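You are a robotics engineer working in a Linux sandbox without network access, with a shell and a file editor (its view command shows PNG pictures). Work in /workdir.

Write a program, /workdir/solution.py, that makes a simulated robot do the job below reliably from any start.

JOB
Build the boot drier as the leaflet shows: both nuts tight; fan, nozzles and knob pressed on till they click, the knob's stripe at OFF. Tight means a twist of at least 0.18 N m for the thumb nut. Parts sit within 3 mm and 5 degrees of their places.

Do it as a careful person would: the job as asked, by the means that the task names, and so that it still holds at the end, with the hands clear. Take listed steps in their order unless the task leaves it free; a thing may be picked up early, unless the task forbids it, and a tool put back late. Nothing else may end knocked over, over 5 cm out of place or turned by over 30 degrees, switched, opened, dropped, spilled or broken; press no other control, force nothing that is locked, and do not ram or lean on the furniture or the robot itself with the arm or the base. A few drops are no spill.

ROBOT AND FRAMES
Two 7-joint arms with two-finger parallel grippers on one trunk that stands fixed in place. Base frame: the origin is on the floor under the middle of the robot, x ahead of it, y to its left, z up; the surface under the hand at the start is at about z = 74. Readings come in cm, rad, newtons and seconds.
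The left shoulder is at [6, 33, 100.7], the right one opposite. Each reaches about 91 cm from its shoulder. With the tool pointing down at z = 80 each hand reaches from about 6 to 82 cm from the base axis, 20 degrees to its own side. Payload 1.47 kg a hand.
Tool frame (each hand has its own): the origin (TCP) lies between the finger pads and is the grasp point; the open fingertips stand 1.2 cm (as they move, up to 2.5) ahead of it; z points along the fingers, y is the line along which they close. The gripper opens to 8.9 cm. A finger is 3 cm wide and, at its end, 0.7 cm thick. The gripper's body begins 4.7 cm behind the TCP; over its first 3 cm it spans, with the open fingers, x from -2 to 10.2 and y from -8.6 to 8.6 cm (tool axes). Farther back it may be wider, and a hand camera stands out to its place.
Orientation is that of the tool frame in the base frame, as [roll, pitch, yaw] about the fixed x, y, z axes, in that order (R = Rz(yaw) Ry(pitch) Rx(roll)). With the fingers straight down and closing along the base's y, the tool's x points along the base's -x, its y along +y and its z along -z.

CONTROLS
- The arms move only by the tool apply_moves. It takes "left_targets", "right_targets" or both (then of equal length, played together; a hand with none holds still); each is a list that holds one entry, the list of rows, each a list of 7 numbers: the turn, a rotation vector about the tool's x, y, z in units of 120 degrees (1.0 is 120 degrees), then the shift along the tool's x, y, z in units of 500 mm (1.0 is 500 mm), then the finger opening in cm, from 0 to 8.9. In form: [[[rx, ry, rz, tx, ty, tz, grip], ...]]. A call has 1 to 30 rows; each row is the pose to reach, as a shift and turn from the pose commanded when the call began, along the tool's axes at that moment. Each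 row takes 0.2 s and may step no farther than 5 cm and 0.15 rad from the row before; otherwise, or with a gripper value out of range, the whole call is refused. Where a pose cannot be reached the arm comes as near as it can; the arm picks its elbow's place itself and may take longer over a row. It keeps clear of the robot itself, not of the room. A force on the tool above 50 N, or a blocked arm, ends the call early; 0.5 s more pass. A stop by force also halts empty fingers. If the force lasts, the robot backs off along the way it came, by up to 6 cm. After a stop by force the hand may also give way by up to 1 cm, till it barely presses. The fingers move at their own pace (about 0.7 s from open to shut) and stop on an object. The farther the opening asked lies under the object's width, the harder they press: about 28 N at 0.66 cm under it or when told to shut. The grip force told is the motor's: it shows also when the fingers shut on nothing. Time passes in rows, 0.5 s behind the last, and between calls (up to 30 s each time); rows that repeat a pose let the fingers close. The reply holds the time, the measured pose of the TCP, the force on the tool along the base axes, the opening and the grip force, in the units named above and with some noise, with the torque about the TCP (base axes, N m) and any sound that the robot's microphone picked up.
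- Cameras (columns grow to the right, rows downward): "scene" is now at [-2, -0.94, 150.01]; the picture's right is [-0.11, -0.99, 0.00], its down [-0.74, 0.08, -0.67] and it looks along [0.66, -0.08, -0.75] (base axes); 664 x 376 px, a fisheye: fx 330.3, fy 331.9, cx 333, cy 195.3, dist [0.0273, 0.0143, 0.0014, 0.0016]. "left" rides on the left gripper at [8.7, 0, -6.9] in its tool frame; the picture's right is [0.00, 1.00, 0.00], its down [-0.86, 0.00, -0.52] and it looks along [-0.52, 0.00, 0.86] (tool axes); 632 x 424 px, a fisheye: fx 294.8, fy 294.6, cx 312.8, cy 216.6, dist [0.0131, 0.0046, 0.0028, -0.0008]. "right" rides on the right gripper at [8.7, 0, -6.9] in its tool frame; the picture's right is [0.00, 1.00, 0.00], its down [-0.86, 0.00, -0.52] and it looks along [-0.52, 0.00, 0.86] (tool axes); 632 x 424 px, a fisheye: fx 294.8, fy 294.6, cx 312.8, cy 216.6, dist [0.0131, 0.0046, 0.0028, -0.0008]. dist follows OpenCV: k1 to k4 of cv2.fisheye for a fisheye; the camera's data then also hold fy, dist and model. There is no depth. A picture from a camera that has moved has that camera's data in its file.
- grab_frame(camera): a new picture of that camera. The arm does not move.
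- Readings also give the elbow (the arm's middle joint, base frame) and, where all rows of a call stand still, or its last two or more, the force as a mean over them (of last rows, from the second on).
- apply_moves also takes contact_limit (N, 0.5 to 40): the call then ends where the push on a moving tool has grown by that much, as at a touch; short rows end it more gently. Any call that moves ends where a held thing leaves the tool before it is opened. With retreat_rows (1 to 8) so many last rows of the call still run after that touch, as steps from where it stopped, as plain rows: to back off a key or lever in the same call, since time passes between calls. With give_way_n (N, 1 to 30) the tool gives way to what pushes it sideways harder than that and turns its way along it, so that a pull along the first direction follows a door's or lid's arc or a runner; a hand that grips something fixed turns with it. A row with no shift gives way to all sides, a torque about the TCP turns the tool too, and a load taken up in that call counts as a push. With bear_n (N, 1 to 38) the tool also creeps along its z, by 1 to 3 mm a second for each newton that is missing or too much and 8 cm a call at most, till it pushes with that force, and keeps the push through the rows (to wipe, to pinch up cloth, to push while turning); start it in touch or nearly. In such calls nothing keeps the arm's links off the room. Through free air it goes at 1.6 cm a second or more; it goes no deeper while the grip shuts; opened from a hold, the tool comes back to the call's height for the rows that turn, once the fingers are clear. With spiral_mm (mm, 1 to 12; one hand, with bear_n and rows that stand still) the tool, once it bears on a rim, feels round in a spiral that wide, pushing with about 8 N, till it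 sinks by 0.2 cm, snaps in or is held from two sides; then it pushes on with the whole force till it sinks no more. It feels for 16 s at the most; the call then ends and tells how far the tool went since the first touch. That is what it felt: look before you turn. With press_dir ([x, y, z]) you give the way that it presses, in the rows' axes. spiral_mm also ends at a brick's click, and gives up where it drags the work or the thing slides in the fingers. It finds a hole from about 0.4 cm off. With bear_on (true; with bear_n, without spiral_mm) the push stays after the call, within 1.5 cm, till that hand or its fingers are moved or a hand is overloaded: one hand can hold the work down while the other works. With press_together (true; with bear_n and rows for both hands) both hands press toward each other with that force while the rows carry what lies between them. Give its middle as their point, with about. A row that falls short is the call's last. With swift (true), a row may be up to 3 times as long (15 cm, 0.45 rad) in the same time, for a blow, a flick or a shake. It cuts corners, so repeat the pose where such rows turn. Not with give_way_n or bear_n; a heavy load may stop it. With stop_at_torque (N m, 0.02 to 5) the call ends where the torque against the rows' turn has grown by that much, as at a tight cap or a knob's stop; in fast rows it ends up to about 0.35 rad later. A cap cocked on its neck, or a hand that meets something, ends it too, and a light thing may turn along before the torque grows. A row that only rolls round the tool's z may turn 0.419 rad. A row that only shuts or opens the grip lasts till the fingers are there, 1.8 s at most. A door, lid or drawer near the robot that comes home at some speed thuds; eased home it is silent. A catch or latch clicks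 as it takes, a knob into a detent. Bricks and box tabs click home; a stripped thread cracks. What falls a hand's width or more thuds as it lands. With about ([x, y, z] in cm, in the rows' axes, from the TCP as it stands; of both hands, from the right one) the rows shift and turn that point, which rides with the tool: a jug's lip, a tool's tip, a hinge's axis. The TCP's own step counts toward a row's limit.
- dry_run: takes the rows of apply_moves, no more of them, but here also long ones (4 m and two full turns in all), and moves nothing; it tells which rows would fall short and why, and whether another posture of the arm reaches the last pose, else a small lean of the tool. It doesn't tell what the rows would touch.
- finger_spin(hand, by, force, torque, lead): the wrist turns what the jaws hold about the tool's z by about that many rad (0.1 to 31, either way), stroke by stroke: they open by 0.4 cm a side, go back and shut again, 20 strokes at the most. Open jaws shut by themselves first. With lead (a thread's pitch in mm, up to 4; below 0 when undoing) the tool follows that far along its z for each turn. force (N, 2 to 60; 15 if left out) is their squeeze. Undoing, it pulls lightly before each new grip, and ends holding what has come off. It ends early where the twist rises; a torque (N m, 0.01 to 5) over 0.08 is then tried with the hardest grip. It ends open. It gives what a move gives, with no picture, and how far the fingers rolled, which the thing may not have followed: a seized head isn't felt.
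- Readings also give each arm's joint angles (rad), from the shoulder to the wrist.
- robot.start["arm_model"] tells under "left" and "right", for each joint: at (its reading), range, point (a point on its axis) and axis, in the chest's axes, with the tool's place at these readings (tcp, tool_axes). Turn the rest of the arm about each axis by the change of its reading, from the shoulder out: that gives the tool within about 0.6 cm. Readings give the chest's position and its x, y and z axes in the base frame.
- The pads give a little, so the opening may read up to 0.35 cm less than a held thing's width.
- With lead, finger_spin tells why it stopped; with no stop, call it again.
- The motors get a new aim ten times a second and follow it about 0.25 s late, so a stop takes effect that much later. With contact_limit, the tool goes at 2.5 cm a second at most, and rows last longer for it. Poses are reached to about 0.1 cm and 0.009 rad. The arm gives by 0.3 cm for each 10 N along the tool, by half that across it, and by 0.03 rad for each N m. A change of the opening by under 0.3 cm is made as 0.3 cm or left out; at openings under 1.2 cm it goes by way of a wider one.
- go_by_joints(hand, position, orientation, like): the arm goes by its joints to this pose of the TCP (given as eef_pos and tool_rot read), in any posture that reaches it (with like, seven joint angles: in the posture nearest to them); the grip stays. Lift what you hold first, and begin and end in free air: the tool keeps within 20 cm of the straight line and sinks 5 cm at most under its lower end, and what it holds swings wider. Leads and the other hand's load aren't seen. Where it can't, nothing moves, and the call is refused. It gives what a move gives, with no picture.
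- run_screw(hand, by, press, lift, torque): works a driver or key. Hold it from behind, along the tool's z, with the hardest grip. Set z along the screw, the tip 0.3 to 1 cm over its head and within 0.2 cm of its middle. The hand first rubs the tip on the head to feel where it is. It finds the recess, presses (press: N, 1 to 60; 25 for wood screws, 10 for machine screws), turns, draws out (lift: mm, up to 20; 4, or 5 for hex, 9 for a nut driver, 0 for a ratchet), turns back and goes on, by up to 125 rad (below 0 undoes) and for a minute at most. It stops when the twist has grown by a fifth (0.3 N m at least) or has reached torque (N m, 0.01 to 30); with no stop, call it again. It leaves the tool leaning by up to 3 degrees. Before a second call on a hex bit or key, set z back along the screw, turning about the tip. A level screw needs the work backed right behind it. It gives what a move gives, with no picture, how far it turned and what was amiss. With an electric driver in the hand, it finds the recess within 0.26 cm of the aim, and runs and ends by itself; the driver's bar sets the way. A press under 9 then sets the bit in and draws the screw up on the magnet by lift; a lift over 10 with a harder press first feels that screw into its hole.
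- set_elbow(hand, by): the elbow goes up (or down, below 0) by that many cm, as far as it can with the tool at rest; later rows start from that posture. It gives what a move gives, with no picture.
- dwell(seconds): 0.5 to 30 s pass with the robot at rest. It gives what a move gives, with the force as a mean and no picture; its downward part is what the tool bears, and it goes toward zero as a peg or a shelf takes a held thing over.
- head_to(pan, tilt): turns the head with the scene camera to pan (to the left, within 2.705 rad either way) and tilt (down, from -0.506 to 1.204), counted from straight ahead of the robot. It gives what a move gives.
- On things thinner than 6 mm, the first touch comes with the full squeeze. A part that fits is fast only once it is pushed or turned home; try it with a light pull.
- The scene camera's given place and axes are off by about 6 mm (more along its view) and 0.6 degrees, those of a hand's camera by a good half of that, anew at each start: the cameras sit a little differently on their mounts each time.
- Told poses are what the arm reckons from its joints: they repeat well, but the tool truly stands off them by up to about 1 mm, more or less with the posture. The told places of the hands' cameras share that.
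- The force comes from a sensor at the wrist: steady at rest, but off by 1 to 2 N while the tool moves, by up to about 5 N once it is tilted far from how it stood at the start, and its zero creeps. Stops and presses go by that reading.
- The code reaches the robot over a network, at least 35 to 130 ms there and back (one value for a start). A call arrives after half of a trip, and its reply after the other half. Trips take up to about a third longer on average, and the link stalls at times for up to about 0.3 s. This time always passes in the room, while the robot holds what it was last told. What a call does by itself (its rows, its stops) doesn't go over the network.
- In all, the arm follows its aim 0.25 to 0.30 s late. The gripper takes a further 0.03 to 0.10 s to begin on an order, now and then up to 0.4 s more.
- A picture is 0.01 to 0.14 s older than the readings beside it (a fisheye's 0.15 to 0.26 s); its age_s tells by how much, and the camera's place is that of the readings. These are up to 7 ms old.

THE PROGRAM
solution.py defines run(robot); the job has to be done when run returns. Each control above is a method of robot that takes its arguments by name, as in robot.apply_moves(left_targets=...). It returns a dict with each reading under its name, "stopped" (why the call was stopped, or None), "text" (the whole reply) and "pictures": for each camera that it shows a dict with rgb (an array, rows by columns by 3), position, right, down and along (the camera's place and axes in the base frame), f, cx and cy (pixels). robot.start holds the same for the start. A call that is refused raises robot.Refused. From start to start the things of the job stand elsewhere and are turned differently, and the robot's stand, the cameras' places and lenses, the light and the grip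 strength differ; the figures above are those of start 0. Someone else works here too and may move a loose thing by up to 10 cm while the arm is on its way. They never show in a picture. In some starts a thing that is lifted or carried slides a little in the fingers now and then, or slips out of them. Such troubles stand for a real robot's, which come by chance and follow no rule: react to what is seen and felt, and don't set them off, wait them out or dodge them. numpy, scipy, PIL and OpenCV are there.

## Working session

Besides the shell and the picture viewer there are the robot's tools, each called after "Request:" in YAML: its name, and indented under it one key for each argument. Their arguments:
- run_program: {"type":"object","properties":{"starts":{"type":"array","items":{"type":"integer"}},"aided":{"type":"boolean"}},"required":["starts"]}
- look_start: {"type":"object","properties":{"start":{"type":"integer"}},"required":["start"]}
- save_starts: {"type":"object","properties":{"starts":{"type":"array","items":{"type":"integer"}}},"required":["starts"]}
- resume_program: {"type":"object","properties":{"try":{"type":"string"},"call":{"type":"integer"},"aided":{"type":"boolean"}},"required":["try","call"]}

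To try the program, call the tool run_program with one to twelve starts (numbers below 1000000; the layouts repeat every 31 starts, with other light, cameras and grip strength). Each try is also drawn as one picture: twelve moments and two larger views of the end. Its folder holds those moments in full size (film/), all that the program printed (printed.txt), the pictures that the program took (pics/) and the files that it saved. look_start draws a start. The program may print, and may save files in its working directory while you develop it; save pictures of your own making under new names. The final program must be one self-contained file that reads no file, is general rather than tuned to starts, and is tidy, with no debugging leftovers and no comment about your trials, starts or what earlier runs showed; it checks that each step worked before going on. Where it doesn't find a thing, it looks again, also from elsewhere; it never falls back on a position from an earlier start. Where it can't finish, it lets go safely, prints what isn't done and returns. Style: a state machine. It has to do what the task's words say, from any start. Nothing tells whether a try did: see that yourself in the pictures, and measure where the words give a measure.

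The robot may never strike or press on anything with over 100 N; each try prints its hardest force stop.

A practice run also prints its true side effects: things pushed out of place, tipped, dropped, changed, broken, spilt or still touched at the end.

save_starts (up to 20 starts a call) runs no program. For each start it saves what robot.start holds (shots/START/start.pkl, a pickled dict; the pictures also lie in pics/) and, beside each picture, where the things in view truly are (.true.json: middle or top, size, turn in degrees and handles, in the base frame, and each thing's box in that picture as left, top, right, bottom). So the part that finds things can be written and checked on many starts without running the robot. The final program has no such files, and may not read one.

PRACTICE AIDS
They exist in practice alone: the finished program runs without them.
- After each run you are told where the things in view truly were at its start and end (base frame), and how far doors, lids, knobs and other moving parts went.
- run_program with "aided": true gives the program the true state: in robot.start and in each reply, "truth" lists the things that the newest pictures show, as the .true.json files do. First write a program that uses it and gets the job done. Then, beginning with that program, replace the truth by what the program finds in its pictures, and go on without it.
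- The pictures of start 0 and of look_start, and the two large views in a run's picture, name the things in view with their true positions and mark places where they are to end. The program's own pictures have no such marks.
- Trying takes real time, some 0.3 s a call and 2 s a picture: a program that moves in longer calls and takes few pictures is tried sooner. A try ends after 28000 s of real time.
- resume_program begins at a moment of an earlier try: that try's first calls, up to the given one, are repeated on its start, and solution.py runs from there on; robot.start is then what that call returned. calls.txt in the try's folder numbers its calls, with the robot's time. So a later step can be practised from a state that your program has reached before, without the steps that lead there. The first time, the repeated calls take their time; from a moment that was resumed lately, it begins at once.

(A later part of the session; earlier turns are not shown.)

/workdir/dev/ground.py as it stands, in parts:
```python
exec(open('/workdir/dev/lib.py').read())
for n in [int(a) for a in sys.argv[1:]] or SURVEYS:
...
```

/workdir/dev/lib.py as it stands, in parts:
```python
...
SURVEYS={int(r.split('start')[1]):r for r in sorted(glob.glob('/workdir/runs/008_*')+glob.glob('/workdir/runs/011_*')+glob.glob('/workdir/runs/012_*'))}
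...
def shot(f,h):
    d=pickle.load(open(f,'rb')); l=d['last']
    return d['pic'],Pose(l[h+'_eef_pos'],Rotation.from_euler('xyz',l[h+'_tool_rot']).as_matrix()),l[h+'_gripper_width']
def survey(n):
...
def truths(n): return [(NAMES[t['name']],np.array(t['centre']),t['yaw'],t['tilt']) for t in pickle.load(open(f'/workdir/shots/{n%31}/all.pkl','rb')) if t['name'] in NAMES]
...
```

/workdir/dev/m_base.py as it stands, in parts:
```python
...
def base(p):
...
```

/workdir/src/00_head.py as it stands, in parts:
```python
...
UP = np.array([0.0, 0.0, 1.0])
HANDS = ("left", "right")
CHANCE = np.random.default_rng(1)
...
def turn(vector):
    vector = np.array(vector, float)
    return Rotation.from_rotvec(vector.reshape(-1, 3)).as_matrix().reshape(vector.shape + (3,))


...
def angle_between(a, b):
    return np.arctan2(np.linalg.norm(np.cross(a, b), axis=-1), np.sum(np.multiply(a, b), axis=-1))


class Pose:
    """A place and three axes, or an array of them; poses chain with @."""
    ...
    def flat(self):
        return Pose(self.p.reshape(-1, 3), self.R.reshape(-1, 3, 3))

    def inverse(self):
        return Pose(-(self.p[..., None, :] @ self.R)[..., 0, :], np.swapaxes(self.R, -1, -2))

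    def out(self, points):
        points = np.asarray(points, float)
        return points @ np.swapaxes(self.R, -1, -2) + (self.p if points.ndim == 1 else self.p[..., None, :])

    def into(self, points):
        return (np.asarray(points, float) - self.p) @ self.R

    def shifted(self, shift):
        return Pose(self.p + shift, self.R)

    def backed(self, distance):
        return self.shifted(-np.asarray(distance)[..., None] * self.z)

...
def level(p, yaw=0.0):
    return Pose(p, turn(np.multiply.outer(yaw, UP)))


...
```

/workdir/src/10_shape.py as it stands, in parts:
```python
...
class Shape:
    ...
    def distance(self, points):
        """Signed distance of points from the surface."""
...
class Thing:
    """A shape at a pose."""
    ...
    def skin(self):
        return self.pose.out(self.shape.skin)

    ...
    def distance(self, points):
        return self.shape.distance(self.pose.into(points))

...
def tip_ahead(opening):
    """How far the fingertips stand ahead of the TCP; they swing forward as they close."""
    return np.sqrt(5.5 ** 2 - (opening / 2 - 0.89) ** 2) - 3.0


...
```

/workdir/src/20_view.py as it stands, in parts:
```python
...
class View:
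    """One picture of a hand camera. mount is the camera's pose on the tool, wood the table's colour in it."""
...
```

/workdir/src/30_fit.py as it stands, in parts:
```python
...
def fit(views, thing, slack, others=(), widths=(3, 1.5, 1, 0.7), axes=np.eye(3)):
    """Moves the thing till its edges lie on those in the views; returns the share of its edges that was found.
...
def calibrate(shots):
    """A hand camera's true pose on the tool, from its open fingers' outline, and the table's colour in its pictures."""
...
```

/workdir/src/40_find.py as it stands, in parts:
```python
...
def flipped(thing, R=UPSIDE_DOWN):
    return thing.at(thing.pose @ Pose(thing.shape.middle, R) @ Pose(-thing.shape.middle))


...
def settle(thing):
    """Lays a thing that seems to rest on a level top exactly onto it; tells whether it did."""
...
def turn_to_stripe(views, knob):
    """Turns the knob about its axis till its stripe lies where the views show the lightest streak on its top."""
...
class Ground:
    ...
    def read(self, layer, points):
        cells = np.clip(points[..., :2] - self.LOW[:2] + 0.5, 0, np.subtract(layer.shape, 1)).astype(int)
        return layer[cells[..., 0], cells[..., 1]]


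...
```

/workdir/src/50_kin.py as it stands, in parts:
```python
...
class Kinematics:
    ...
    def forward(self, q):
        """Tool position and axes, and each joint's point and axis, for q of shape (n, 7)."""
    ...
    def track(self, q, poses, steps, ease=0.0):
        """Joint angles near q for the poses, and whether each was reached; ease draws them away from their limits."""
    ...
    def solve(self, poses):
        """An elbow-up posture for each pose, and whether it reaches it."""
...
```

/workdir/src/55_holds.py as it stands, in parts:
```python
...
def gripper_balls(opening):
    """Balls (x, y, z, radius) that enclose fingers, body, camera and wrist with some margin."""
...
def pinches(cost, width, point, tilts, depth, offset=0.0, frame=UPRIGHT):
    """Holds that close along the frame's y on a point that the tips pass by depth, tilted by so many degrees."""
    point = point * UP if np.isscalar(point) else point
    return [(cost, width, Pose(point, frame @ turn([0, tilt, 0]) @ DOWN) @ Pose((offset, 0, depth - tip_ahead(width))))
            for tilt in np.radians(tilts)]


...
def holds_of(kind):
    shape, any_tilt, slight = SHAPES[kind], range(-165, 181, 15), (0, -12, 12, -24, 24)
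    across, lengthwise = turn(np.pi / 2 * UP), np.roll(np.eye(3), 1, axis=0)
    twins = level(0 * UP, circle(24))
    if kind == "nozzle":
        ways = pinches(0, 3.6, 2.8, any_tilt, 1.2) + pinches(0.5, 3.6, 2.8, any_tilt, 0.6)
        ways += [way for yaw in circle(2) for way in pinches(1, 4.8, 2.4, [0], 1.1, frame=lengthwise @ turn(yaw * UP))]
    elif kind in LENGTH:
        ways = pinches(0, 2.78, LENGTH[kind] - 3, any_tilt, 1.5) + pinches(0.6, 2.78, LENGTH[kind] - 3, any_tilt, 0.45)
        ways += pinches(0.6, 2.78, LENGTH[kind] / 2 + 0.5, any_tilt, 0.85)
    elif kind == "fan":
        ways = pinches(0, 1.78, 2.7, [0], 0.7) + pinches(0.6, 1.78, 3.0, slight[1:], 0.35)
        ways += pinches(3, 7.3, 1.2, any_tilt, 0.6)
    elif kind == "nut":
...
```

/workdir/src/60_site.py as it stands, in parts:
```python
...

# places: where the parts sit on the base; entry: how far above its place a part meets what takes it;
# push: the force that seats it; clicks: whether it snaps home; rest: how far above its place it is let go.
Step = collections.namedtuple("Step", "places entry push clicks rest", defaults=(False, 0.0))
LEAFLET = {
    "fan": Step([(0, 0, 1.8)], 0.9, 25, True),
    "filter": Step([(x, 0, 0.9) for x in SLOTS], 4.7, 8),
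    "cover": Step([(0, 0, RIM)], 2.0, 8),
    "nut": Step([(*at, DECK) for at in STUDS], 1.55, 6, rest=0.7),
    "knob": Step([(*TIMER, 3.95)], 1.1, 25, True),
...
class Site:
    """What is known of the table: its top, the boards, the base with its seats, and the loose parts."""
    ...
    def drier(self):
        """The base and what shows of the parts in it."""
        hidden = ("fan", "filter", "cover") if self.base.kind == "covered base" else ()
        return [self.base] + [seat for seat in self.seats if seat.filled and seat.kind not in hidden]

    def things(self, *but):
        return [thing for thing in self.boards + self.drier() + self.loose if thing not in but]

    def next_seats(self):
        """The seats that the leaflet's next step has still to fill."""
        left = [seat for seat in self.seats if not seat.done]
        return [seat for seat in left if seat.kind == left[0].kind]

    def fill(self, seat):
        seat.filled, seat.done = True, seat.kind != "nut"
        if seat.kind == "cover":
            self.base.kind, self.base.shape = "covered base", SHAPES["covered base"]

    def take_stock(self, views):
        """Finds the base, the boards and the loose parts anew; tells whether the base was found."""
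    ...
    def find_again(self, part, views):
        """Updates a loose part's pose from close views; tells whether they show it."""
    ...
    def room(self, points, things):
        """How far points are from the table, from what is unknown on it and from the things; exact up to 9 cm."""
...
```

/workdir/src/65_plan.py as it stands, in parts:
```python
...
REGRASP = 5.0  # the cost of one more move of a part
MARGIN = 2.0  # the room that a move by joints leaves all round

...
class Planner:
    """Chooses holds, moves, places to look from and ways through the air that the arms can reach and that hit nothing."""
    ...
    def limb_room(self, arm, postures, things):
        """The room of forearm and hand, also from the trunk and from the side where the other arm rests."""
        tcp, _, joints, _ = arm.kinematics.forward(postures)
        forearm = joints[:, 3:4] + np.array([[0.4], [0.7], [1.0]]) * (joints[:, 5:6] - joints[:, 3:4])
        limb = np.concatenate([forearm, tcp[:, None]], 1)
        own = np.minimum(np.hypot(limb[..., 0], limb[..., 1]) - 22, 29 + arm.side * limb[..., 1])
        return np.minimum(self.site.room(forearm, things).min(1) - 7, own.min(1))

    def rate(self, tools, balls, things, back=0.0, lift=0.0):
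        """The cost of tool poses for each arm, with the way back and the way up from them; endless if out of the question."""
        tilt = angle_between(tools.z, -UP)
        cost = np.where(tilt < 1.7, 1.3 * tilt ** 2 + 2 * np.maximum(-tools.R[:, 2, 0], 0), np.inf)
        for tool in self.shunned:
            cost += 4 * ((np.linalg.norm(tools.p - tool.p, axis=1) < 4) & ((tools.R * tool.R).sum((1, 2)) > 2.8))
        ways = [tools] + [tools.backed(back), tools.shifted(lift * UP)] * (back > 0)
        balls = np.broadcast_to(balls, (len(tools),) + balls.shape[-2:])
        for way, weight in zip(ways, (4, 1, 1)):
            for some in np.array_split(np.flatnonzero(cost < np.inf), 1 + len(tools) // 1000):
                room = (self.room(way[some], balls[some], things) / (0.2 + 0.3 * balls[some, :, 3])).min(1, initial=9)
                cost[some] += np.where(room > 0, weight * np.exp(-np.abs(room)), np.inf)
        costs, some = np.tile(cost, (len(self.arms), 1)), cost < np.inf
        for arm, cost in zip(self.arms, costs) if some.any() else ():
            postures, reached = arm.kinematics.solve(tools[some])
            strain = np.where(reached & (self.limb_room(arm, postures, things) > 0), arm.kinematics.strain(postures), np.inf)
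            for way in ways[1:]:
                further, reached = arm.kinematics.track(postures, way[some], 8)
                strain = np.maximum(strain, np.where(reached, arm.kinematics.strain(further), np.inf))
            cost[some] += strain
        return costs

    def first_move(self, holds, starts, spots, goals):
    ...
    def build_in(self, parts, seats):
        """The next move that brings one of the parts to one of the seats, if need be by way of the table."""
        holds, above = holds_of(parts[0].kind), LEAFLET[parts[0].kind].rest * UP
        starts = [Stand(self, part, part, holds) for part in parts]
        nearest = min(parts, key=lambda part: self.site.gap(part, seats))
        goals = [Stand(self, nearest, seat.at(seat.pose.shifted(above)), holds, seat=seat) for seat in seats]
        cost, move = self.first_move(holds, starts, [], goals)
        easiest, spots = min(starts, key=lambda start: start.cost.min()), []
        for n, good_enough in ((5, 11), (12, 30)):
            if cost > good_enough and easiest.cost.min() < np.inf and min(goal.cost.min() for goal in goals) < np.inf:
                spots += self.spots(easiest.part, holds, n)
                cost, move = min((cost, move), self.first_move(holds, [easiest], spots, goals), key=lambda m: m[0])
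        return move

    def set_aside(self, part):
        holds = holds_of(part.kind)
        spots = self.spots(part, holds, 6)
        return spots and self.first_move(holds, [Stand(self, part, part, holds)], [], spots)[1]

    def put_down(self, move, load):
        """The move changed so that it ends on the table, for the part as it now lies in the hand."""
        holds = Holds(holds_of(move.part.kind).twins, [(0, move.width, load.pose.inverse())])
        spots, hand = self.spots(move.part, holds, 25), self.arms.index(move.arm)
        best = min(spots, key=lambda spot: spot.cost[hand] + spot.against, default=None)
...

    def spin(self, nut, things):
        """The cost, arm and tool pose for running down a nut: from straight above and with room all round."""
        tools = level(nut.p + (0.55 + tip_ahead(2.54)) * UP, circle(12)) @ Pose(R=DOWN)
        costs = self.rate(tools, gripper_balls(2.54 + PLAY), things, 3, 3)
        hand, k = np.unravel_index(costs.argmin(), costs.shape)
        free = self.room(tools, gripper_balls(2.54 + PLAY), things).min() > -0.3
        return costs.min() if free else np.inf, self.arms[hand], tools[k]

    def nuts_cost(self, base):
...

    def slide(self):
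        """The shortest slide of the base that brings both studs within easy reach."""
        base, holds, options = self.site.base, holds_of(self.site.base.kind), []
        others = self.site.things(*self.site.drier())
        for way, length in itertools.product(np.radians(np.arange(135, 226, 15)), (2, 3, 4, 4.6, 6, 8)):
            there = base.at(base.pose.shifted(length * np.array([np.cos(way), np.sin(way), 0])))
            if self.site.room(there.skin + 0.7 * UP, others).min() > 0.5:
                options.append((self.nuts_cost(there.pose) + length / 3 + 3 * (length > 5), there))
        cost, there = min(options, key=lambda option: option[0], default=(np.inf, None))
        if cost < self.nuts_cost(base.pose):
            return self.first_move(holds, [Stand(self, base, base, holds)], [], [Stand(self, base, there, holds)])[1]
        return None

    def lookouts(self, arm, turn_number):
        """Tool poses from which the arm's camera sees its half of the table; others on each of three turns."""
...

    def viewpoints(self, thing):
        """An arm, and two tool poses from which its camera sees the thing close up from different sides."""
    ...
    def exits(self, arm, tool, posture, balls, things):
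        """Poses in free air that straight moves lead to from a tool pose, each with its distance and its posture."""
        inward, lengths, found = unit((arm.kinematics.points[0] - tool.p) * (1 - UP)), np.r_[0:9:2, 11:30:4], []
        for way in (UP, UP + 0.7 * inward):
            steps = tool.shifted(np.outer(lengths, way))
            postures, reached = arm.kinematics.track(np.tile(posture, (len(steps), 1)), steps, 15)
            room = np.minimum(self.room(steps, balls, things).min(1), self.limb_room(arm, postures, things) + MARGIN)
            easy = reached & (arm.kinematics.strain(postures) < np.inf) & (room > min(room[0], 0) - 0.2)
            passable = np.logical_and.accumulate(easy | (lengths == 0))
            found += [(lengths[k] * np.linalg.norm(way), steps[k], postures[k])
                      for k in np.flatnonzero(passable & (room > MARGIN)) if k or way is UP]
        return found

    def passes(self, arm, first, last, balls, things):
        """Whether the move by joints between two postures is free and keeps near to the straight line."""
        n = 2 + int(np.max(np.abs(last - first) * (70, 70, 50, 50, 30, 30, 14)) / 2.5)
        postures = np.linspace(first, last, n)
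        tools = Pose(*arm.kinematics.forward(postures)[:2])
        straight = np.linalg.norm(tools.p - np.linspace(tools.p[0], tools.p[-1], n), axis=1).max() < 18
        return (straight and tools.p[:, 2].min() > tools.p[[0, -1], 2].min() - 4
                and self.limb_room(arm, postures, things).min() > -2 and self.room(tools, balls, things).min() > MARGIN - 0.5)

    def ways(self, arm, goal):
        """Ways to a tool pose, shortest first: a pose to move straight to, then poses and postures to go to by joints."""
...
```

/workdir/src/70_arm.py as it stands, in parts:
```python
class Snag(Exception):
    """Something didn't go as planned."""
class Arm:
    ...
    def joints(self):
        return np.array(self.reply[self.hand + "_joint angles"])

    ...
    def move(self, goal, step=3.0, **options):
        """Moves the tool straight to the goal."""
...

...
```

```bash
cd /workdir; sed -i 's/29 + arm.side \* limb/26 + arm.side * limb/' src/65_plan.py
cat > src/80_job.py <<'EOF'
# ---------------------------------------------------------------- the state machine

TIGHT = 0.25  # the twist that the nuts get, in N m
CLOSE = (6, 4, 3, 2, 1.5, 1, 0.7)  # the widths for fitting a thing in a close view
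MOST_STATES, MOST_SURVEYS, MOST_SNAGS = 600, 12, 20


class Job:
    """Each state is a method that returns the next state."""

    def __init__(self, robot):
        self.arms, self.site = [Arm(robot, hand) for hand in HANDS], Site()
        self.planner = Planner(self.arms, self.site)
        self.arm, self.move, self.part, self.goal = self.arms[0], None, None, None
        self.inspected, self.in_the_way, self.blamed = set(), [], set()
        self.stale, self.slid, self.clicked = True, False, False
        self.surveys = self.snags = self.tries = 0

    # ------------------------------------------------------------ deciding and looking

    def choose(self):
        """Goes on with the leaflet's next step, or with what has to come before it."""
        site, seats = self.site, self.site.next_seats()
        if not seats or self.surveys > MOST_SURVEYS or self.snags > MOST_SNAGS:
            return self.finish
        parts = self.in_the_way[:1] or [part for part in site.loose if part.kind == seats[0].kind]
        if self.stale or not (parts or any(seat.filled for seat in seats)):
            return self.survey
        if not self.in_the_way and not self.slid and any(seat.kind == "nut" and not seat.done for seat in site.seats):
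            self.slid, self.move = True, self.planner.slide()
            return self.pick if self.move else self.choose
        if not self.in_the_way and any(seat.filled for seat in seats):
            return self.tighten
        self.part = next((part for part in parts if part not in self.inspected), None)
        if self.part:
            return self.inspect
        if self.in_the_way:
            self.move = self.planner.set_aside(self.in_the_way.pop(0))
            return self.pick if self.move else self.choose
        self.move = self.planner.build_in(parts, seats)
        return self.pick if self.move else self.blame(parts + seats)

    def survey(self):
        """Looks over the table with both hand cameras, from other places each time, and takes stock."""
        site, views = self.site, []
        for arm in self.arms:
            arm.set_grip(WIDE)
            shots = []
            for tool in self.planner.lookouts(arm, self.surveys):
                self.travel(arm, tool)
                shots.append(arm.shot())
            arm.camera = arm.camera or calibrate(shots)
            views += [View(*shot, *arm.camera) for shot in shots]
        self.surveys += 1
        self.stale, self.slid = not site.take_stock(views), False
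        kind = site.next_seats()[0].kind
        self.in_the_way = [part for part in site.loose if part.kind != kind and site.gap(part, site.drier()) < 0.5]
        return self.choose

    def inspect(self):
        """Looks closely at a part from two sides to see exactly where and how it lies."""
        arm, tools = self.planner.viewpoints(self.part)
        arm.set_grip(WIDE)
        views, before = [], self.part.middle
        for tool in tools:
            self.travel(arm, tool)
            views.append(arm.look())
        self.stale = not self.site.find_again(self.part, views)
        if np.linalg.norm(self.part.middle - before) < 3:
            self.inspected.add(self.part)
        return self.choose

    # ------------------------------------------------------------ moving a part

    def pick(self):
        """Checks from right above that the part is still there, takes it and lifts it."""
        arm, part, hold = self.move.arm, self.move.part, self.move.hold
        arm.set_grip(min(self.move.width + PLAY, WIDE))
        self.travel(arm, (self.move.start @ hold).backed(BACK))
        seen = part.at(self.move.start)
        if not self.confirm(arm.look(), seen, self.site.things(part)):
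            self.inspected.discard(part)
            self.stale = part is self.site.base
            return self.choose
        arm.move(seen.pose @ hold, contact_limit=6)
        arm.set_grip(0)
        if not self.holding():
            raise Snag(f"the fingers missed the {part.kind}")
        arm.part, arm.load, self.tries = part, part.at(arm.pose.inverse() @ seen.pose), 0
        if part is self.site.base:
            arm.move(arm.aim.shifted(self.move.goal.p - self.move.start.p), 0.6, contact_limit=20)
            return self.release
        arm.move(arm.aim.shifted(3 * UP), 1.0, contact_limit=15)
        return self.carry

    def carry(self):
        """Brings the part to just above where it goes, lining it up by what the camera sees of both."""
        arm, seat, self.goal = self.arm, self.move.seat, self.move.goal
        entry, place = LEAFLET[seat.kind].entry if seat else 0.8, self.site.base.pose.inverse() @ self.goal
        self.travel(arm, self.tool_at(entry + 2.5))
        for gap in (entry + 0.8, entry + 0.2) if seat else (entry,):
            if not self.holding():
                raise Snag(f"the {arm.part.kind} slipped out")
            view = arm.look()
            held = self.refit_load(view)
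            if seat:
                self.goal = self.refit_seat(view, held, place)
            arm.move(self.tool_at(gap), contact_limit=6)
        return self.insert if seat else self.set_down

    def insert(self):
        """Lowers the part till it touches, and feels and presses it home where it doesn't go in by itself."""
        arm, step = self.arm, LEAFLET[self.move.seat.kind]
        arm.try_move(self.tool_at(step.rest - 0.25), 0.15, contact_limit=3)
        self.clicked, progress = arm.clicked(), np.inf
        while self.holding() and progress > 0.3 and not self.clicked and (step.clicks or self.height() > step.rest + 0.3):
            before = self.height()
            self.clicked = arm.press(step.push)
            progress = before - self.height()
        if self.clicked or self.height() < step.rest + 0.3:
            return self.release
        self.tries += 1
        arm.move(self.tool_at(step.entry + 2.5), 1.0, contact_limit=15)
        if self.tries > 2:
            raise Snag(f"the {arm.part.kind} doesn't go in")
        self.move = self.move._replace(goal=self.goal)
        return self.carry

    def set_down(self):
        self.arm.try_move(self.tool_at(-0.15), 0.15, contact_limit=3)
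        return self.release

    def release(self):
        arm, part = self.arm, self.arm.part
        part.pose, arm.part, arm.load = arm.pose @ arm.load.pose, None, None
        self.inspected.discard(part)
        arm.set_grip(min(self.move.width + PLAY, WIDE))
        arm.move(arm.aim.backed(BACK), 1.5)
        return self.verify if self.move.seat else self.choose

    def verify(self):
        """Sees whether the part sits in its place; one that doesn't is a loose part again."""
        seat = self.move.seat
        height = self.seen_height(seat, self.move.part)
        if self.clicked or height < LEAFLET[seat.kind].rest + 0.3:
            self.site.loose.remove(self.move.part)
            self.site.fill(seat)
        return self.choose

    def tighten(self):
        """Runs down the nut that was put on its stud, till it is tight."""
        seat = next(seat for seat in self.site.next_seats() if seat.filled)
        cost, arm, tool = self.planner.spin(seat.pose.shifted(LEAFLET["nut"].rest * UP), self.site.things(seat))
        if cost == np.inf:
            return self.blame([seat])
        arm.set_grip(NUT + PLAY)
        self.travel(arm, tool.backed(3))
        height = self.seen_height(seat)
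        if height > 1.1:
            seat.filled = False
            raise Snag("the nut isn't on its stud")
        arm.move(Pose(seat.pose.p + (height + NUT_GRIP) * UP, tool.R), contact_limit=5)
        for _ in range(3):
            tight = arm.spin(20, TIGHT)
            if arm.reply["stopped"]:
                break
        arm.move(arm.aim.backed(4), 1.5)
        seat.done = tight and self.seen_height(seat) < 0.3
        self.snags += not seat.done
        return self.choose

    # ------------------------------------------------------------ when it goes wrong, and the end

    def recover(self):
        """Gets the hand clear, puts down what it holds and has the table looked over again."""
        arm, self.stale = self.arm, True
        self.snags += 1
        self.planner.shunned.append(arm.aim)
        if self.snags > MOST_SNAGS:
            return self.finish
        if arm.load and self.holding() and arm.part is not self.site.base:
            arm.try_move(arm.pose.shifted(2 * UP), 1.0, contact_limit=15)
            self.move = self.planner.put_down(self.move, arm.load)
            return self.carry
        self.let_go(arm)
        return self.choose

    def finish(self):
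        """Lets go of what is held, rests both arms and tells what isn't done."""
        self.snags = MOST_SNAGS + 1
        if self.arm.load:
            self.arm.try_move(self.arm.pose.shifted(-30 * UP), contact_limit=3)
            self.let_go(self.arm)
        left = collections.Counter(seat.kind for seat in self.site.seats if not seat.done)
        print("Not done: " + ", ".join(f"{n} x {kind}" for kind, n in left.items()) if left else "The boot drier is built.")
        self.rest_arms()

    # ------------------------------------------------------------ what the states share

    def blame(self, wanted):
        """Has the loose part set aside that lies nearest to the things that can't be got at."""
        gaps = {part: self.site.gap(part, wanted) for part in self.site.loose if part not in self.blamed}
        nearest = min(gaps, key=gaps.get, default=None)
        if nearest is None or gaps[nearest] > 8:
            raise Snag(f"there is no way to build in the {wanted[0].kind}")
        self.blamed.add(nearest)
        self.in_the_way.append(nearest)
        return self.choose

    def rest_arms(self, but=None):
        for arm in self.arms:
            if arm is not but and not arm.resting:
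                self.go(arm, arm.rest)
                arm.resting = True

    def travel(self, arm, goal):
        self.rest_arms(arm)
        self.go(arm, goal)

    def go(self, arm, goal):
        """Takes the shortest free way to the goal."""
        self.arm, arm.resting = arm, False
        leave, stops = next(self.planner.ways(arm, goal), (None, None))
        if leave is None:
            self.planner.shunned.append(goal)
            raise Snag(f"the {arm.hand} arm finds no free way")
        if np.linalg.norm(leave.p - arm.pose.p) > 0.5:
            arm.move(leave)
        for pose, posture in stops:
            arm.jump(pose, posture)
        if np.linalg.norm(goal.p - arm.aim.p) > 0.5:
            arm.move(goal, contact_limit=8)

    def let_go(self, arm):
        arm.part = arm.load = None
        arm.set_grip(min(arm.opening + PLAY, WIDE) if arm.grip == 0 else arm.grip)
        arm.try_move(arm.pose.backed(3), 1.0, contact_limit=10)

    def holding(self):
        return abs(self.arm.opening - self.move.width) < min(0.45, 0.6 * self.move.width)

    def tool_at(self, gap):
        """The tool pose that has the held part so high above its goal."""
        return self.goal.shifted(gap * UP) @ self.arm.load.pose.inverse()

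    def height(self):
        return (self.arm.pose @ self.arm.load.pose).p[2] - self.goal.p[2] + LEAFLET[self.move.seat.kind].rest

    def confirm(self, view, thing, others):
        """Refines the pose of a thing at rest; tells whether the view shows it there."""
        seen = thing.at(thing.pose)
        tilt = 0.02 / thing.shape.radius
        support = fit([view], seen, [0.25, 0.25, 0.02, tilt, tilt, 8 * tilt], others, CLOSE)
        if support < 0.35 or np.linalg.norm(seen.middle - thing.middle) > 1:
            return False
        thing.pose = seen.pose
        return True

    def refit_base(self, view, others):
        settle(self.site.base)
        if not self.confirm(view, self.site.base, others):
            raise Snag("the base isn't where it was")

    def refit_load(self, view):
        """Finds how the part lies in the fingers, where it may have slid or swung; returns it as the view has it."""
        load, axes = self.arm.load, view.tool.R
        held = load.at(view.tool @ load.pose)
        support = fit([view], held, [0.08, 0.04, 0.08, 0.003, 0.01, 0.003], (), CLOSE[1:], axes) + 0.08
        for x, z, swing in CHANCE.normal(size=(8 if support > 0.6 else 40, 3)) * (0.6, 0.6, 0.15):
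            pinch = Pose((0, 0, tip_ahead(self.move.width) - 0.7))
            slid = load.at(view.tool @ pinch @ Pose((x, 0, z), turn([0, swing, 0])) @ pinch.inverse() @ load.pose)
            support, held = max((support, held), (fit([view], slid, [0.5, 0.04, 0.5, 0.003, 0.2, 0.003], (), CLOSE, axes), slid),
                                key=lambda found: found[0])
        if held.kind == "knob":
            turn_to_stripe([view], held)
        load.pose = view.tool.inverse() @ held.pose
        return held

    def refit_seat(self, view, held, place):
        """The goal for the held part by what the view shows of the base and, for a nozzle, of its tube."""
        site, part = self.site, self.arm.part
        self.refit_base(view, [held] + site.things(site.base, part))
        goal = site.base.pose @ place
        if part.kind == "nozzle":
            tube = min([seat for seat in site.seats if seat.kind in LENGTH], key=lambda seat: seat.distance(goal.p))
            seen = tube.at(tube.pose)
            fit([view], seen, [0.15, 0.15, 0.01, 0.002, 0.002, 0.001], [held] + site.things(tube, part), CLOSE[1:])
            goal = goal.shifted(seen.pose.out(tube.pose.into(goal.p)) - goal.p)
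        tool = goal @ self.arm.load.pose.inverse()
        balls = gripper_balls(self.move.width + PLAY) - (0, 0, 0, 0.25)
        if self.planner.room(tool, balls, site.things(part)).min() < 0:
            raise Snag(f"the {part.kind} has slid too far in the fingers")
        return goal

    def seen_height(self, seat, *but):
        """How high above its place a new picture shows the part of a seat; endless if it doesn't show it."""
        view, site = self.arm.look(), self.site
        self.refit_base(view, [seat] + site.things(site.base, *but))
        tries = [seat.at(seat.pose.shifted(height * UP)) for height in (0, 0.4, 0.8, 1.4)]
        supports = [fit([view], seen, [0.06, 0.06, 0.3, 0.003, 0.003, 0.003], site.things(seat, *but), CLOSE[2:]) for seen in tries]
        return tries[np.argmax(supports)].pose.p[2] - seat.pose.p[2] if max(supports) > 0.3 else np.inf


def run(robot):
    cv2.setNumThreads(1)
    job = Job(robot)
    state = job.choose
    for count in itertools.count():
        try:
            state = job.finish() if count > MOST_STATES else state()
        except (Snag, robot.Refused) as snag:
            print(f"Snag in {state.__name__}: {snag}")
            state = None if state == job.finish or count > MOST_STATES else job.recover
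        if state is None:
            return
EOF
python3 - <<'EOF'
p='/workdir/src/65_plan.py'; s=open(p).read()
s=s.replace('''MARGIN = 2.0 ''','''NUT, NUT_GRIP = 2.54, 0.55 + tip_ahead(2.54)  # a nut's width, and the height of the TCP over a nut that is turned
MARGIN = 2.0 ''')
s=s.replace("(0.55 + tip_ahead(2.54)) * UP","NUT_GRIP * UP").replace("gripper_balls(2.54 + PLAY)","gripper_balls(NUT + PLAY)")
s=s.replace('''        base, holds, options = self.site.base, holds_of(self.site.base.kind), []
        others =''','''        base, holds, options = self.site.base, holds_of(self.site.base.kind), []
        if self.nuts_cost(base.pose) < 3:
            return None
        others =''').replace('"""The shortest slide of the base that brings both studs within easy reach."""','"""The shortest slide of the base that brings both studs within easy reach, if they aren\'t."""')
s=s.replace('''        holds, above = holds_of(parts[0].kind), LEAFLET[parts[0].kind].rest * UP''','''        holds, above = holds_of(parts[0].kind), LEAFLET[parts[0].kind].rest * UP''')
open(p,'w').write(s)
p='/workdir/src/80_job.py'; s=open(p).read()
# heights count from the pose in which the part is let go
s=s.replace("entry, place = LEAFLET[seat.kind].entry if seat else 0.8,","entry, place = LEAFLET[seat.kind].entry if seat else 0.8,")
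s=s.replace("self.tool_at(step.rest - 0.25)","self.tool_at(-0.25)").replace("self.height() > step.rest + 0.3","self.height() > 0.3").replace("self.height() < step.rest + 0.3","self.height() < 0.3")
s=s.replace(" - self.goal.p[2] + LEAFLET[self.move.seat.kind].rest"," - self.goal.p[2]")
open(p,'w').write(s)
p='/workdir/src/60_site.py'; s=open(p).read()
s=s.replace('''# places: where the parts sit on the base; entry: how far above its place a part meets what takes it;
# push: the force that seats it; clicks: whether it snaps home; rest: how far above its place it is let go.''','''# places: where the parts sit on the base; entry: how far a part goes in from where it meets what takes it;
# push: the force that seats it; clicks: whether it snaps home; rest: how far above its place it is let go.''').replace("STUDS], 1.55, 6, rest=0.7)","STUDS], 0.85, 6, rest=0.7)")
open(p,'w').write(s)
EOF
cat > dev/plan.py <<'EOF'
"""ideal execution of the state machine on the found layouts"""
exec(open('/workdir/dev/lib.py').read())
START=pickle.load(open('/workdir/shots/0/start.pkl','rb'))
class Fake:
    start=START
    class Refused(Exception): pass
class IdealArm(Arm):
    def __init__(s,robot,hand):
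        s._p=Pose(START[hand+'_eef_pos'],Rotation.from_euler('xyz',START[hand+'_tool_rot']).as_matrix()); s._q=np.array(START[hand+'_joint angles']); s._w=WIDE
        super().__init__(robot,hand); s.camera=1; s.reply={**START,'stopped':None}
    pose=property(lambda s:s._p); joints=property(lambda s:s._q); opening=property(lambda s:s._w)
    def try_move(s,goal,step=3,**o):
        q,ok=s.kinematics.track(s._q[None],goal.flat(),20); s._q=q[0]; s._p=s.aim=goal
        if not ok[0]: LOG.append('!short')
        return True
    def jump(s,goal,q): s._p=s.aim=goal; s._q=q; s.resting=False; HIGH.append(goal.p[2])
    def set_grip(s,w): s.grip=w; s._w=w or JOB.move.width
    def press(s,f): return True
    def clicked(s): return True
    def spin(s,*a): s.reply['stopped']=None; return True
    def look(s): return None
Arm=IdealArm
class Ideal(Job):
    def survey(s):
        site=s.site; s.surveys+=1
        if s.surveys==1:
            T=[Thing(k,Pose(p,R)) for k,p,R in pickle.load(open(f'/workdir/dev/found/{N}.pkl','rb'))]
            site.base.pose=T[0].pose; site.boards=[t for t in T if t.kind in BOARDS]; site.loose=[t for t in T[1:] if t.kind not in BOARDS]
            site.ground.__dict__.update(pickle.load(open(f'/workdir/dev/found/g{N}.pkl','rb')))
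            TR=truths(N)
            for t in list(site.loose):
                _,c,y,tilt=min((x for x in TR if x[0]==t.kind),key=lambda x:np.linalg.norm(x[1]-t.middle)); mine=np.degrees(angle_between(t.pose.z,UP))
                if t.kind in('nut','knob') and tilt<3: t.pose=level(c,np.radians(y))@Pose(-t.shape.middle); settle(t)
                elif t.kind!='filter' and abs(180-mine-tilt)<abs(mine-tilt)-20: t.pose=flipped(t).pose; t.pose=t.pose.shifted(c-t.middle)
        else: s.snags+=8
        s.stale=s.slid=False; kind=site.next_seats()[0].kind
        s.in_the_way=[p for p in site.loose if p.kind!=kind and site.gap(p,site.drier())<.5]
        return s.choose
    def confirm(s,*a): return True
    def refit_load(s,v): return None
    def refit_seat(s,v,h,place): return s.site.base.pose@place
    def seen_height(s,seat,*a): return 0.
    def set_down(s): s.arm.try_move(s.tool_at(0)); return s.release
    def pick(s):
        m=s.move; a,b=[np.degrees(angle_between((p@m.hold).z,-UP)) for p in(m.start,m.goal)]
        LOG.append(f"{m.part.kind[:3]}{m.arm.hand[0].upper()}{a:.0f}/{b:.0f}"+('' if m.seat else f">[{np.degrees(angle_between(m.goal.z,UP)):.0f} {m.goal.p[0]:.0f},{m.goal.p[1]:.0f}]")+f"c{COST[0]:.0f}"+(f" by {np.linalg.norm(m.goal.p-m.start.p):.1f}" if m.part.kind in BASES else ''))
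        return super().pick()
    def release(s):
        p=s.arm.part; r=super().release()
        if not s.move.seat and p.kind not in BASES:
            z=p.skin[:,2].min(); p.pose=p.pose.shifted(((TABLE if z<74.8 else 74.9)-z)*UP)
        return r
    def tighten(s):
        r=super().tighten(); LOG.append(f'T{s.arm.hand[0].upper()}{s.arm.joints[3]:.1f}'); return r
COST=[0]; _fm=Planner.first_move
def fm(s,*a):
    r=_fm(s,*a); COST[0]=r[0]; return r
Planner.first_move=fm
Site.find_again=lambda s,p,v:True
_J=Job
def make(robot):
    global JOB; JOB=Ideal(robot); return JOB
for N in [int(a) for a in sys.argv[1:]] or SURVEYS:
    LOG=[];HIGH=[]; t0=time.time(); Job=make
    _print=print; print=lambda *a:LOG.append('«'+' '.join(map(str,a)).replace('The boot drier is built.','OK')+'»')
    run(Fake); print=_print
    print(N,f'L{N%31} {time.time()-t0:.0f}s',' '.join(LOG),flush=True)
EOF
timeout 550 python3 dev/plan.py 36 42 31
```

```text
36 L5 22s fanL0/0c0 filL0/0c2 filL0/0c2 covL0/0c0 nutR0/0c1 TR1.8 nutR0/0c1 TL1.8 knoR0/0c1 lonR15/15c0 lonR15/15c0 shoR15/15c0 shoR15/15c1 nozR0/0c0 nozR0/0c0 nozL15/75c4 nozR15/90c8 «OK»
42 L11 23s fanR0/0c0 filL0/0c2 filL0/0c2 covL0/0c0 nutR0/0c1 TR1.9 nutR0/0c1 TL1.9 knoR15/15c3 lonR0/0c0 lonR15/15c0 shoR15/15c0 shoR15/15c1 nozR0/0c0 nozR15/75c4 nozR15/75c4 «Snag in pick: the right arm finds no free way» nozR15/75c4 «Snag in pick: the right arm finds no free way» nozR15/75c4 «Snag in pick: the right arm finds no free way» «Not done: 2 x nozzle» «Snag in finish: the right arm finds no free way»
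31 L0 12s shoR13/60>[0 62,-55]c7 fanR0/0c0 filL0/0c2 filR28/60>[90 47,26]c20 «Snag in inspect: the right arm finds no free way» «Snag in inspect: the right arm finds no free way» «Snag in inspect: the right arm finds no free way» «Not done: 1 x filter, 1 x cover, 2 x nut, 1 x knob, 2 x long tube, 2 x short tube, 4 x nozzle» «Snag in finish: the right arm finds no free way»
```

```bash
cd /workdir; python3 - <<'EOF'
p='/workdir/src/65_plan.py'; s=open(p).read()
s=s.replace("1.3 * tilt ** 2 +","tilt + tilt ** 2 +")
open(p,'w').write(s)
p='/workdir/src/55_holds.py'; s=open(p).read()
s=s.replace("pinches(0.5, 3.6, 2.8, any_tilt, 0.6)","pinches(0.4, 3.6, 2.8, any_tilt, 0.7)\n        ways += pinches(0.6, 3.6, 2.8, (-135, -60, -45, 45, 60, 135), 0.25)")
open(p,'w').write(s)
s=open('/workdir/dev/plan.py').read()
s=s.replace("COST=[0];","""_ways=Planner.ways
def ways(s,arm,goal):
    any_=False
    for w in _ways(s,arm,goal): any_=True; yield w
    if not any_ and os.environ.get('DBG'):
        balls,things=gripper_balls(round(arm.opening,1)),s.site.things(arm.part); q=arm.kinematics.solve(goal.flat())[0][0]
        A=s.exits(arm,arm.pose,arm.joints,balls,things); B=s.exits(arm,goal,q,balls,things)
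        _print('noway',arm.hand,arm.pose.p,arm.pose.z,arm.joints,'->',goal.p,goal.z,q,[round(a[0]) for a in A],[round(a[0]) for a in B],s.limb_room(arm,np.array([arm.joints,q]),things))
        if A and B:
            P=np.linspace(A[-1][2],B[-1][2],30); T=Pose(*arm.kinematics.forward(P)[:2]); _print('   dev',np.linalg.norm(T.p-np.linspace(T.p[0],T.p[-1],30),axis=1).max(),'sink',T.p[[0,-1],2].min()-T.p[:,2].min(),'limb',s.limb_room(arm,P,things).min(),'room',s.room(T,balls,things).min())
Planner.ways=ways
COST=[0];""")
open('/workdir/dev/plan.py','w').write(s)
EOF
DBG=1 timeout 550 python3 dev/plan.py 42 31
```

```text
noway right [ 50.14 -25.25  81.19] [-0.05  0.5  -0.87] [-0.07  0.25  0.04  2.25  0.7   0.85  0.91] -> [49.33  8.08 96.51] [ 0.61 -0.61 -0.5 ] [ 1.11  0.65 -0.01  1.38 -0.96  1.59  2.13] [0, 2, 4, 6, 8, 11, 15, 19, 23, 27, 2, 5, 7, 10, 13, 18, 23, 28, 33] [] [22.6 -0.1]
42 L11 36s fanR0/0c0 filL0/0c2 filL0/0c2 covL0/0c0 nutR0/0c1 TR1.9 nutR0/0c1 TL1.9 knoR0/0c3 lonR0/0c0 lonR15/15c1 shoR0/0c1 shoR0/0c1 nozR0/0c0 nozL0/90c5 nozR15/75c5 nozR30/0>[90 50,-22]c18 nozR30/60c5 «Snag in carry: the right arm finds no free way» nozR0/0c1 «OK»
noway right [45.17 12.41 85.27] [ 0.61 -0.62 -0.5 ] [ 1.19  0.91  0.01  1.26 -0.92  1.58  2.28] -> [49.75  7.77 86.79] [-0. -0. -1.] [ 0.75  0.52 -0.    1.62 -0.    1.    0.23] [] [0, 2, 4, 6, 8, 11, 15, 19, 23, 27, 2, 5, 7, 10, 13, 18, 23, 28, 33] [-1.09  9.64]
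noway right [43.34 14.26 86.77] [ 0.61 -0.62 -0.5 ] [ 1.22  0.93  0.02  1.18 -0.91  1.65  2.26] -> [49.75  7.77 86.79] [-0. -0. -1.] [ 0.75  0.52 -0.    1.62 -0.    1.   -0.3 ] [] [0, 2, 4, 6, 8, 11, 15, 19, 23, 27, 2, 5, 7, 10, 13, 18, 23, 28, 33] [-2.13  9.64]
noway right [41.52 16.11 88.27] [ 0.61 -0.62 -0.5 ] [ 1.26  0.96  0.02  1.07 -0.89  1.72  2.23] -> [ 38. -46. 110.] [-0.  0. -1.] [-0.39 -0.44 -0.    2.08  0.    1.5  -0.39] [] [0, 2, 4, 6, 8, 11, 15, 19, 23, 2, 5, 7, 10, 13, 18, 23, 28, 33] [-3.07 15.18]
noway right [39.69 17.96 89.77] [ 0.61 -0.62 -0.5 ] [ 1.3   1.02  0.02  0.94 -0.89  1.8   2.19] -> [ 38. -46. 110.] [-0.  0. -1.] [-0.39 -0.44 -0.    2.08  0.    1.5  -0.39] [] [0, 2, 4, 6, 8, 11, 15, 19, 23, 2, 5, 7, 10, 13, 18, 23, 28, 33] [-3.89 15.18]
31 L0 17s shoR13/60>[0 59,-55]c8 fanR0/0c0 filL0/0c2 filL28/60>[90 44,41]c24 filL45/45c6 covL0/0c0 nutR12/15c5 TR2.1 nutR30/60c10 «Snag in tighten: the right arm finds no free way» «Snag in tighten: the right arm finds no free way» «Snag in tighten: the right arm finds no free way» «Not done: 1 x nut, 1 x knob, 2 x long tube, 2 x short tube, 4 x nozzle» «Snag in finish: the right arm finds no free way»
```

```bash
cd /workdir; python3 - <<'EOF'
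p='/workdir/src/65_plan.py'; s=open(p).read()
old=s[s.index("            postures, reached = arm.kinematics.solve(tools[some])"):s.index("        return costs\n")]
new='''            first, strain = arm.kinematics.solve(tools[some])[0], 0
            for way in ways:
                postures, reached = arm.kinematics.track(first, way[some], 7 * (way is not tools))
                room = self.limb_room(arm, postures, things)
                here = arm.kinematics.strain(postures) + 3 * np.exp(-np.abs(room) / 3)
                strain = np.maximum(strain, np.where(reached & (room > 0), here, np.inf))
            cost[some] += strain
'''
s=s.replace(old,new).replace("self.limb_room(arm, postures, things) + MARGIN)","self.limb_room(arm, postures, things) + 2 * MARGIN)").replace("things).min() > -2 and","things).min() > -3 and")
open(p,'w').write(s)
EOF
cat > dev/allplan.sh <<'EOF'
(DBG=1 python3 dev/plan.py 31 32 33 34 35 36 37 38 39 40 41 42 43 44 > /tmp/a.txt 2>&1 & DBG=1 python3 dev/plan.py 45 46 47 49 50 51 53 55 56 57 58 59 60 > /tmp/b.txt 2>&1; wait); cat /tmp/a.txt /tmp/b.txt | sed -E 's/ [a-z]{3}[LR]0\/0c[0-3]//g' | cut -c1-400
EOF
sh dev/allplan.sh
```

```text
31 L0 44s shoR13/60>[0 60,-54]c8 filL28/60>[90 42,44]c24 filL75/15c7 nutR12/15c5 TR2.1 nutR0/0>[90 47,23]c21 nutL15/75c8 TL2.0 nozR15/75c5 nozR45/45c7 «OK»
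32 L1 39s TR1.9 TL1.9 knoR0/0c7 nozR15/75c5 nozR15/75c5 nozR30/60c7 nozR15/0>[90 55,-35]c20 nozR45/45c8 «OK»
33 L2 39s TL2.3 nutR15/15c4 TL1.7 knoR15/15c3 shoR15/15c2 nozR30/60c5 nozL15/90c7 nozL15/90c9 «OK»
34 L3 10s «Snag in choose: there is no way to build in the filter» «Snag in choose: there is no way to build in the filter» «Snag in choose: there is no way to build in the filter» «Not done: 1 x filter, 1 x cover, 2 x nut, 1 x knob, 2 x long tube, 2 x short tube, 4 x nozzle»
35 L4 28s filL8/0c2 TR1.9 TL2.2 nozL15/75c5 nozR30/60c5 nozL0/90c7 «OK»
36 L5 34s TR1.8 TL1.8 lonR15/15c1 nozL0/90c5 nozR0/0>[90 57,-35]c15 nozR15/75c5 «OK»
37 L6 30s TR1.5 nutR15/15c3 TL1.7 knoR15/15c2 lonR15/15c1 lonR15/15c1 shoR15/15c1 nozR45/45c6 nozL13/90c11 «OK»
38 L7 36s nozR0/0>[180 67,-7]c6 TL1.6 nutR15/15c4 TL2.4 shoR15/15c1 nozL0/90c7 nozR0/90c8 nozR30/60>[90 43,-22]c23 nozL15/75c6 «OK»
noway right [60.73 -9.88 96.6 ] [-0.26  0.97  0.  ] [-0.02  0.79 -0.02  1.48  1.39  1.81 -2.29] -> [ 45.12 -27.04  82.13] [ 0.71 -0.05 -0.71] [-1.5  -1.12  1.6   2.91 -0.76 -0.99  1.5 ] [0, 2, 4, 6, 8, 11, 15, 19, 23, 27, 2, 5, 7, 10, 13, 18, 23, 28, 33] [0, 2, 4, 6, 8, 11, 15, 19, 23, 27, 2, 5, 7, 10, 13] [20.62  1.71]
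   dev 26.23139449941504 sink 0.0 limb -1.133450725079289 room 16.32749035827739
noway right [ 61.5  -12.78  96.6 ] [-0.26  0.97  0.  ] [-0.07  0.82 -0.04  1.43  1.37  1.86 -2.28] -> [ 45.12 -27.04  82.13] [ 0.71 -0.05 -0.71] [-1.5  -1.12  1.6   2.91 -0.76 -0.99  1.5 ] [0, 2, 4, 6, 8, 11, 15, 19, 23, 27, 2, 5, 7, 10, 13, 18, 23, 28, 33] [0, 2, 4, 6, 8, 11, 15, 19, 23, 27, 2, 5, 7, 10, 13] [20.55  1.71]
   dev 26.314146294562608 sink 0.0 limb -1.133450725079289 room 16.32749035827739
noway right [ 62.28 -15.68  96.6 ] [-0.26  0.97  0.  ] [-0.11  0.86 -0.05  1.36  1.35  1.91 -2.26] -> [ 45.12 -27.04  82.13] [ 0.71 -0.05 -0.71] [-1.5  -1.12  1.6   2.91 -0.76 -0.99  1.5 ] [0, 2, 4, 6, 8, 11, 15, 19, 23, 27, 2, 5, 7, 10, 13, 18, 23, 28, 33] [0, 2, 4, 6, 8, 11, 15, 19, 23, 27, 2, 5, 7, 10, 13] [20.45  1.71]
   dev 26.401885842277498 sink 0.0 limb -1.133450725079289 room 16.32749035827739
39 L8 32s filL30/60>[90 46,52]c25 filL45/45c7 nutR15/15c4 TR1.9 nutR15/15c5 TL1.9 knoR27/15c5 lonR15/15c1 nozR0/90c5 nozR45/45c8 «Snag in pick: the right arm finds no free way» nozR45/45c8 «Snag in pick: the right arm finds no free way» nozR45/45c8 «Snag in pick: the right arm finds no free way» «Not done: 2 x nozzle»
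40 L9 29s TR1.8 TL1.9 lonR15/15c1 nozR0/90c6 nozR0/0>[90 43,-25]c16 nozR30/60c6 «OK»
41 L10 38s TR2.1 TL2.0 nozR15/75c6 «Snag in choose: there is no way to build in the nozzle» «Snag in choose: there is no way to build in the nozzle» «Snag in choose: there is no way to build in the nozzle» «Not done: 2 x nozzle»
42 L11 30s TR1.9 TL1.9 lonR15/15c1 nozR15/75c5 nozL15/75c6 nozR30/0>[90 47,-31]c20 nozR30/60c6 «OK»
43 L12 28s TR1.9 TL2.1 lonR15/15c1 nozR15/75c5 nozR30/60c6 nozL0/90c6 nozL15/90c10 «OK»
44 L13 30s nozR0/0>[90 62,-55]c8 TR1.9 TL1.7 knoR15/15c3 nozR0/90c5 nozR15/75c6 nozR30/60c8 «OK»
45 L14 26s TR1.8 TL1.8 lonR15/15c1 nozR15/75c5 nozL15/75c5 nozR15/75c7 «Snag in choose: there is no way to build in the nozzle» «Snag in choose: there is no way to build in the nozzle» «Snag in choose: there is no way to build in the nozzle» «Not done: 1 x nozzle»
noway right [53.73 11.23 98.47] [ 0.57  0.78 -0.26] [ 0.48  0.47  0.13  2.2  -0.41 -0.85  0.13] -> [ 38. -46. 110.] [-0.  0. -1.] [-0.39 -0.44 -0.    2.08  0.    1.5  -0.39] [0, 2, 4, 6, 8, 11, 15, 19, 23, 27, 2, 5, 7, 10, 13, 18, 23, 28, 33] [0, 2, 4, 6, 8, 11, 15, 19, 23, 2, 5, 7, 10, 13, 18, 23, 28, 33] [12.07 15.18]
   dev 38.89688759895488 sink 0.0 limb 11.163246569964066 room 46.814693964138755
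46 L15 33s basL0/0>[0 62,12]c0 by 4.6 TL2.0 nutR30/30c6 TL0.9 knoR15/15c2 lonR15/15c2 lonR30/30c3 shoR15/15c1 shoR15/15c1 nozR15/15c1 nozL0/90c5 nozR15/75c5 «OK» «Snag in finish: the right arm finds no free way»
47 L16 38s TR1.5 TR2.3 knoR15/15c3 nozR15/75c5 nozR45/45c6 nozR15/75c8 «Snag in choose: there is no way to build in the nozzle» «Snag in choose: there is no way to build in the nozzle» «Snag in choose: there is no way to build in the nozzle» «Not done: 1 x nozzle»
49 L18 46s filL45/45>[90 49,20]c24 filR75/15c7 TR1.8 TL1.5 lonR15/15c1 lonR15/15c1 shoR0/90c6 nozR15/75c5 nozR15/75c5 nozR0/0>[90 51,-35]c16 nozR15/75c5 «Snag in choose: there is no way to build in the nozzle» «Snag in choose: there is no way to build in the nozzle» «Snag in choose: there is no way to build in the nozzle» «Not done: 1 x nozzle»
50 L19 37s shoR3/45>[0 67,-42]c5 fanL14/0c1 TL2.0 nutR15/15c5 TL1.1 lonR15/15c1 lonR15/15c1 shoR15/15c2 nozR15/75c5 nozL33/60c6 «OK»
51 L20 35s shoR15/45>[0 47,-16]c6 basL0/0>[0 58,3]c0 by 4.6 filL8/0c2 TL2.0 nutR15/15c4 TL0.9 lonR15/15c1 lonR15/15c1 shoR0/90c7 nozR30/60c5 «OK»
53 L22 29s basL0/0>[0 60,3]c0 by 4.6 TL1.9 nutR15/15c3 TL0.9 lonR15/15c1 lonR15/15c1 shoR15/15c1 nozR15/75c5 nozL0/90c6 nozL30/60c6 «OK»
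55 L24 32s TR1.5 nutR15/15c4 TL1.9 knoR30/30c7 lonR15/15c1 shoL15/15c1 shoL15/15c1 nozR10/60c4 nozR0/0>[90 48,-18]c16 nozR15/75c5 «Snag in choose: there is no way to build in the nozzle» «Snag in choose: there is no way to build in the nozzle» «Snag in choose: there is no way to build in the nozzle» «Not done: 1 x nozzle»
56 L25 22s filL7/0c2 covL7/0c1 TR1.8 TR2.3 nozR15/75c5 nozR30/60c5 nozR15/75c6 «Snag in choose: there is no way to build in the nozzle» «Snag in choose: there is no way to build in the nozzle» «Snag in choose: there is no way to build in the nozzle» «Not done: 1 x nozzle»
57 L26 24s filR15/15c3 covL24/24c3 TR1.4 TL1.0 knoR15/15c6 lonR15/15c1 lonR15/15c1 shoR15/15c1 nozR15/75c5 nozR45/45c7 «OK»
58 L27 34s filL45/45>[90 48,38]c24 filL75/15c6 TR2.0 TL2.1 knoR15/15c2 lonR15/15c1 lonR15/15c1 shoL15/75c7 nozR0/90c5 nozR15/75c5 nozR33/60c13 nozR15/0>[90 52,-22]c18 nozL15/75c6 «OK»
59 L28 27s filL45/45>[90 44,33]c24 filL75/15c6 TR1.6 nutR15/15c3 TL1.8 knoR30/30c5 shoR30/30c3 nozR15/15c1 nozR15/75c5 nozL33/60c11 «OK»
60 L29 25s TL1.8 nutR30/60c10 TL1.0 knoR15/15c3 lonR15/15c1 lonR15/15c1 shoR15/15c1 nozR15/75c5 nozR15/75c5 nozR15/75c5 nozR30/60c7 «OK»
```

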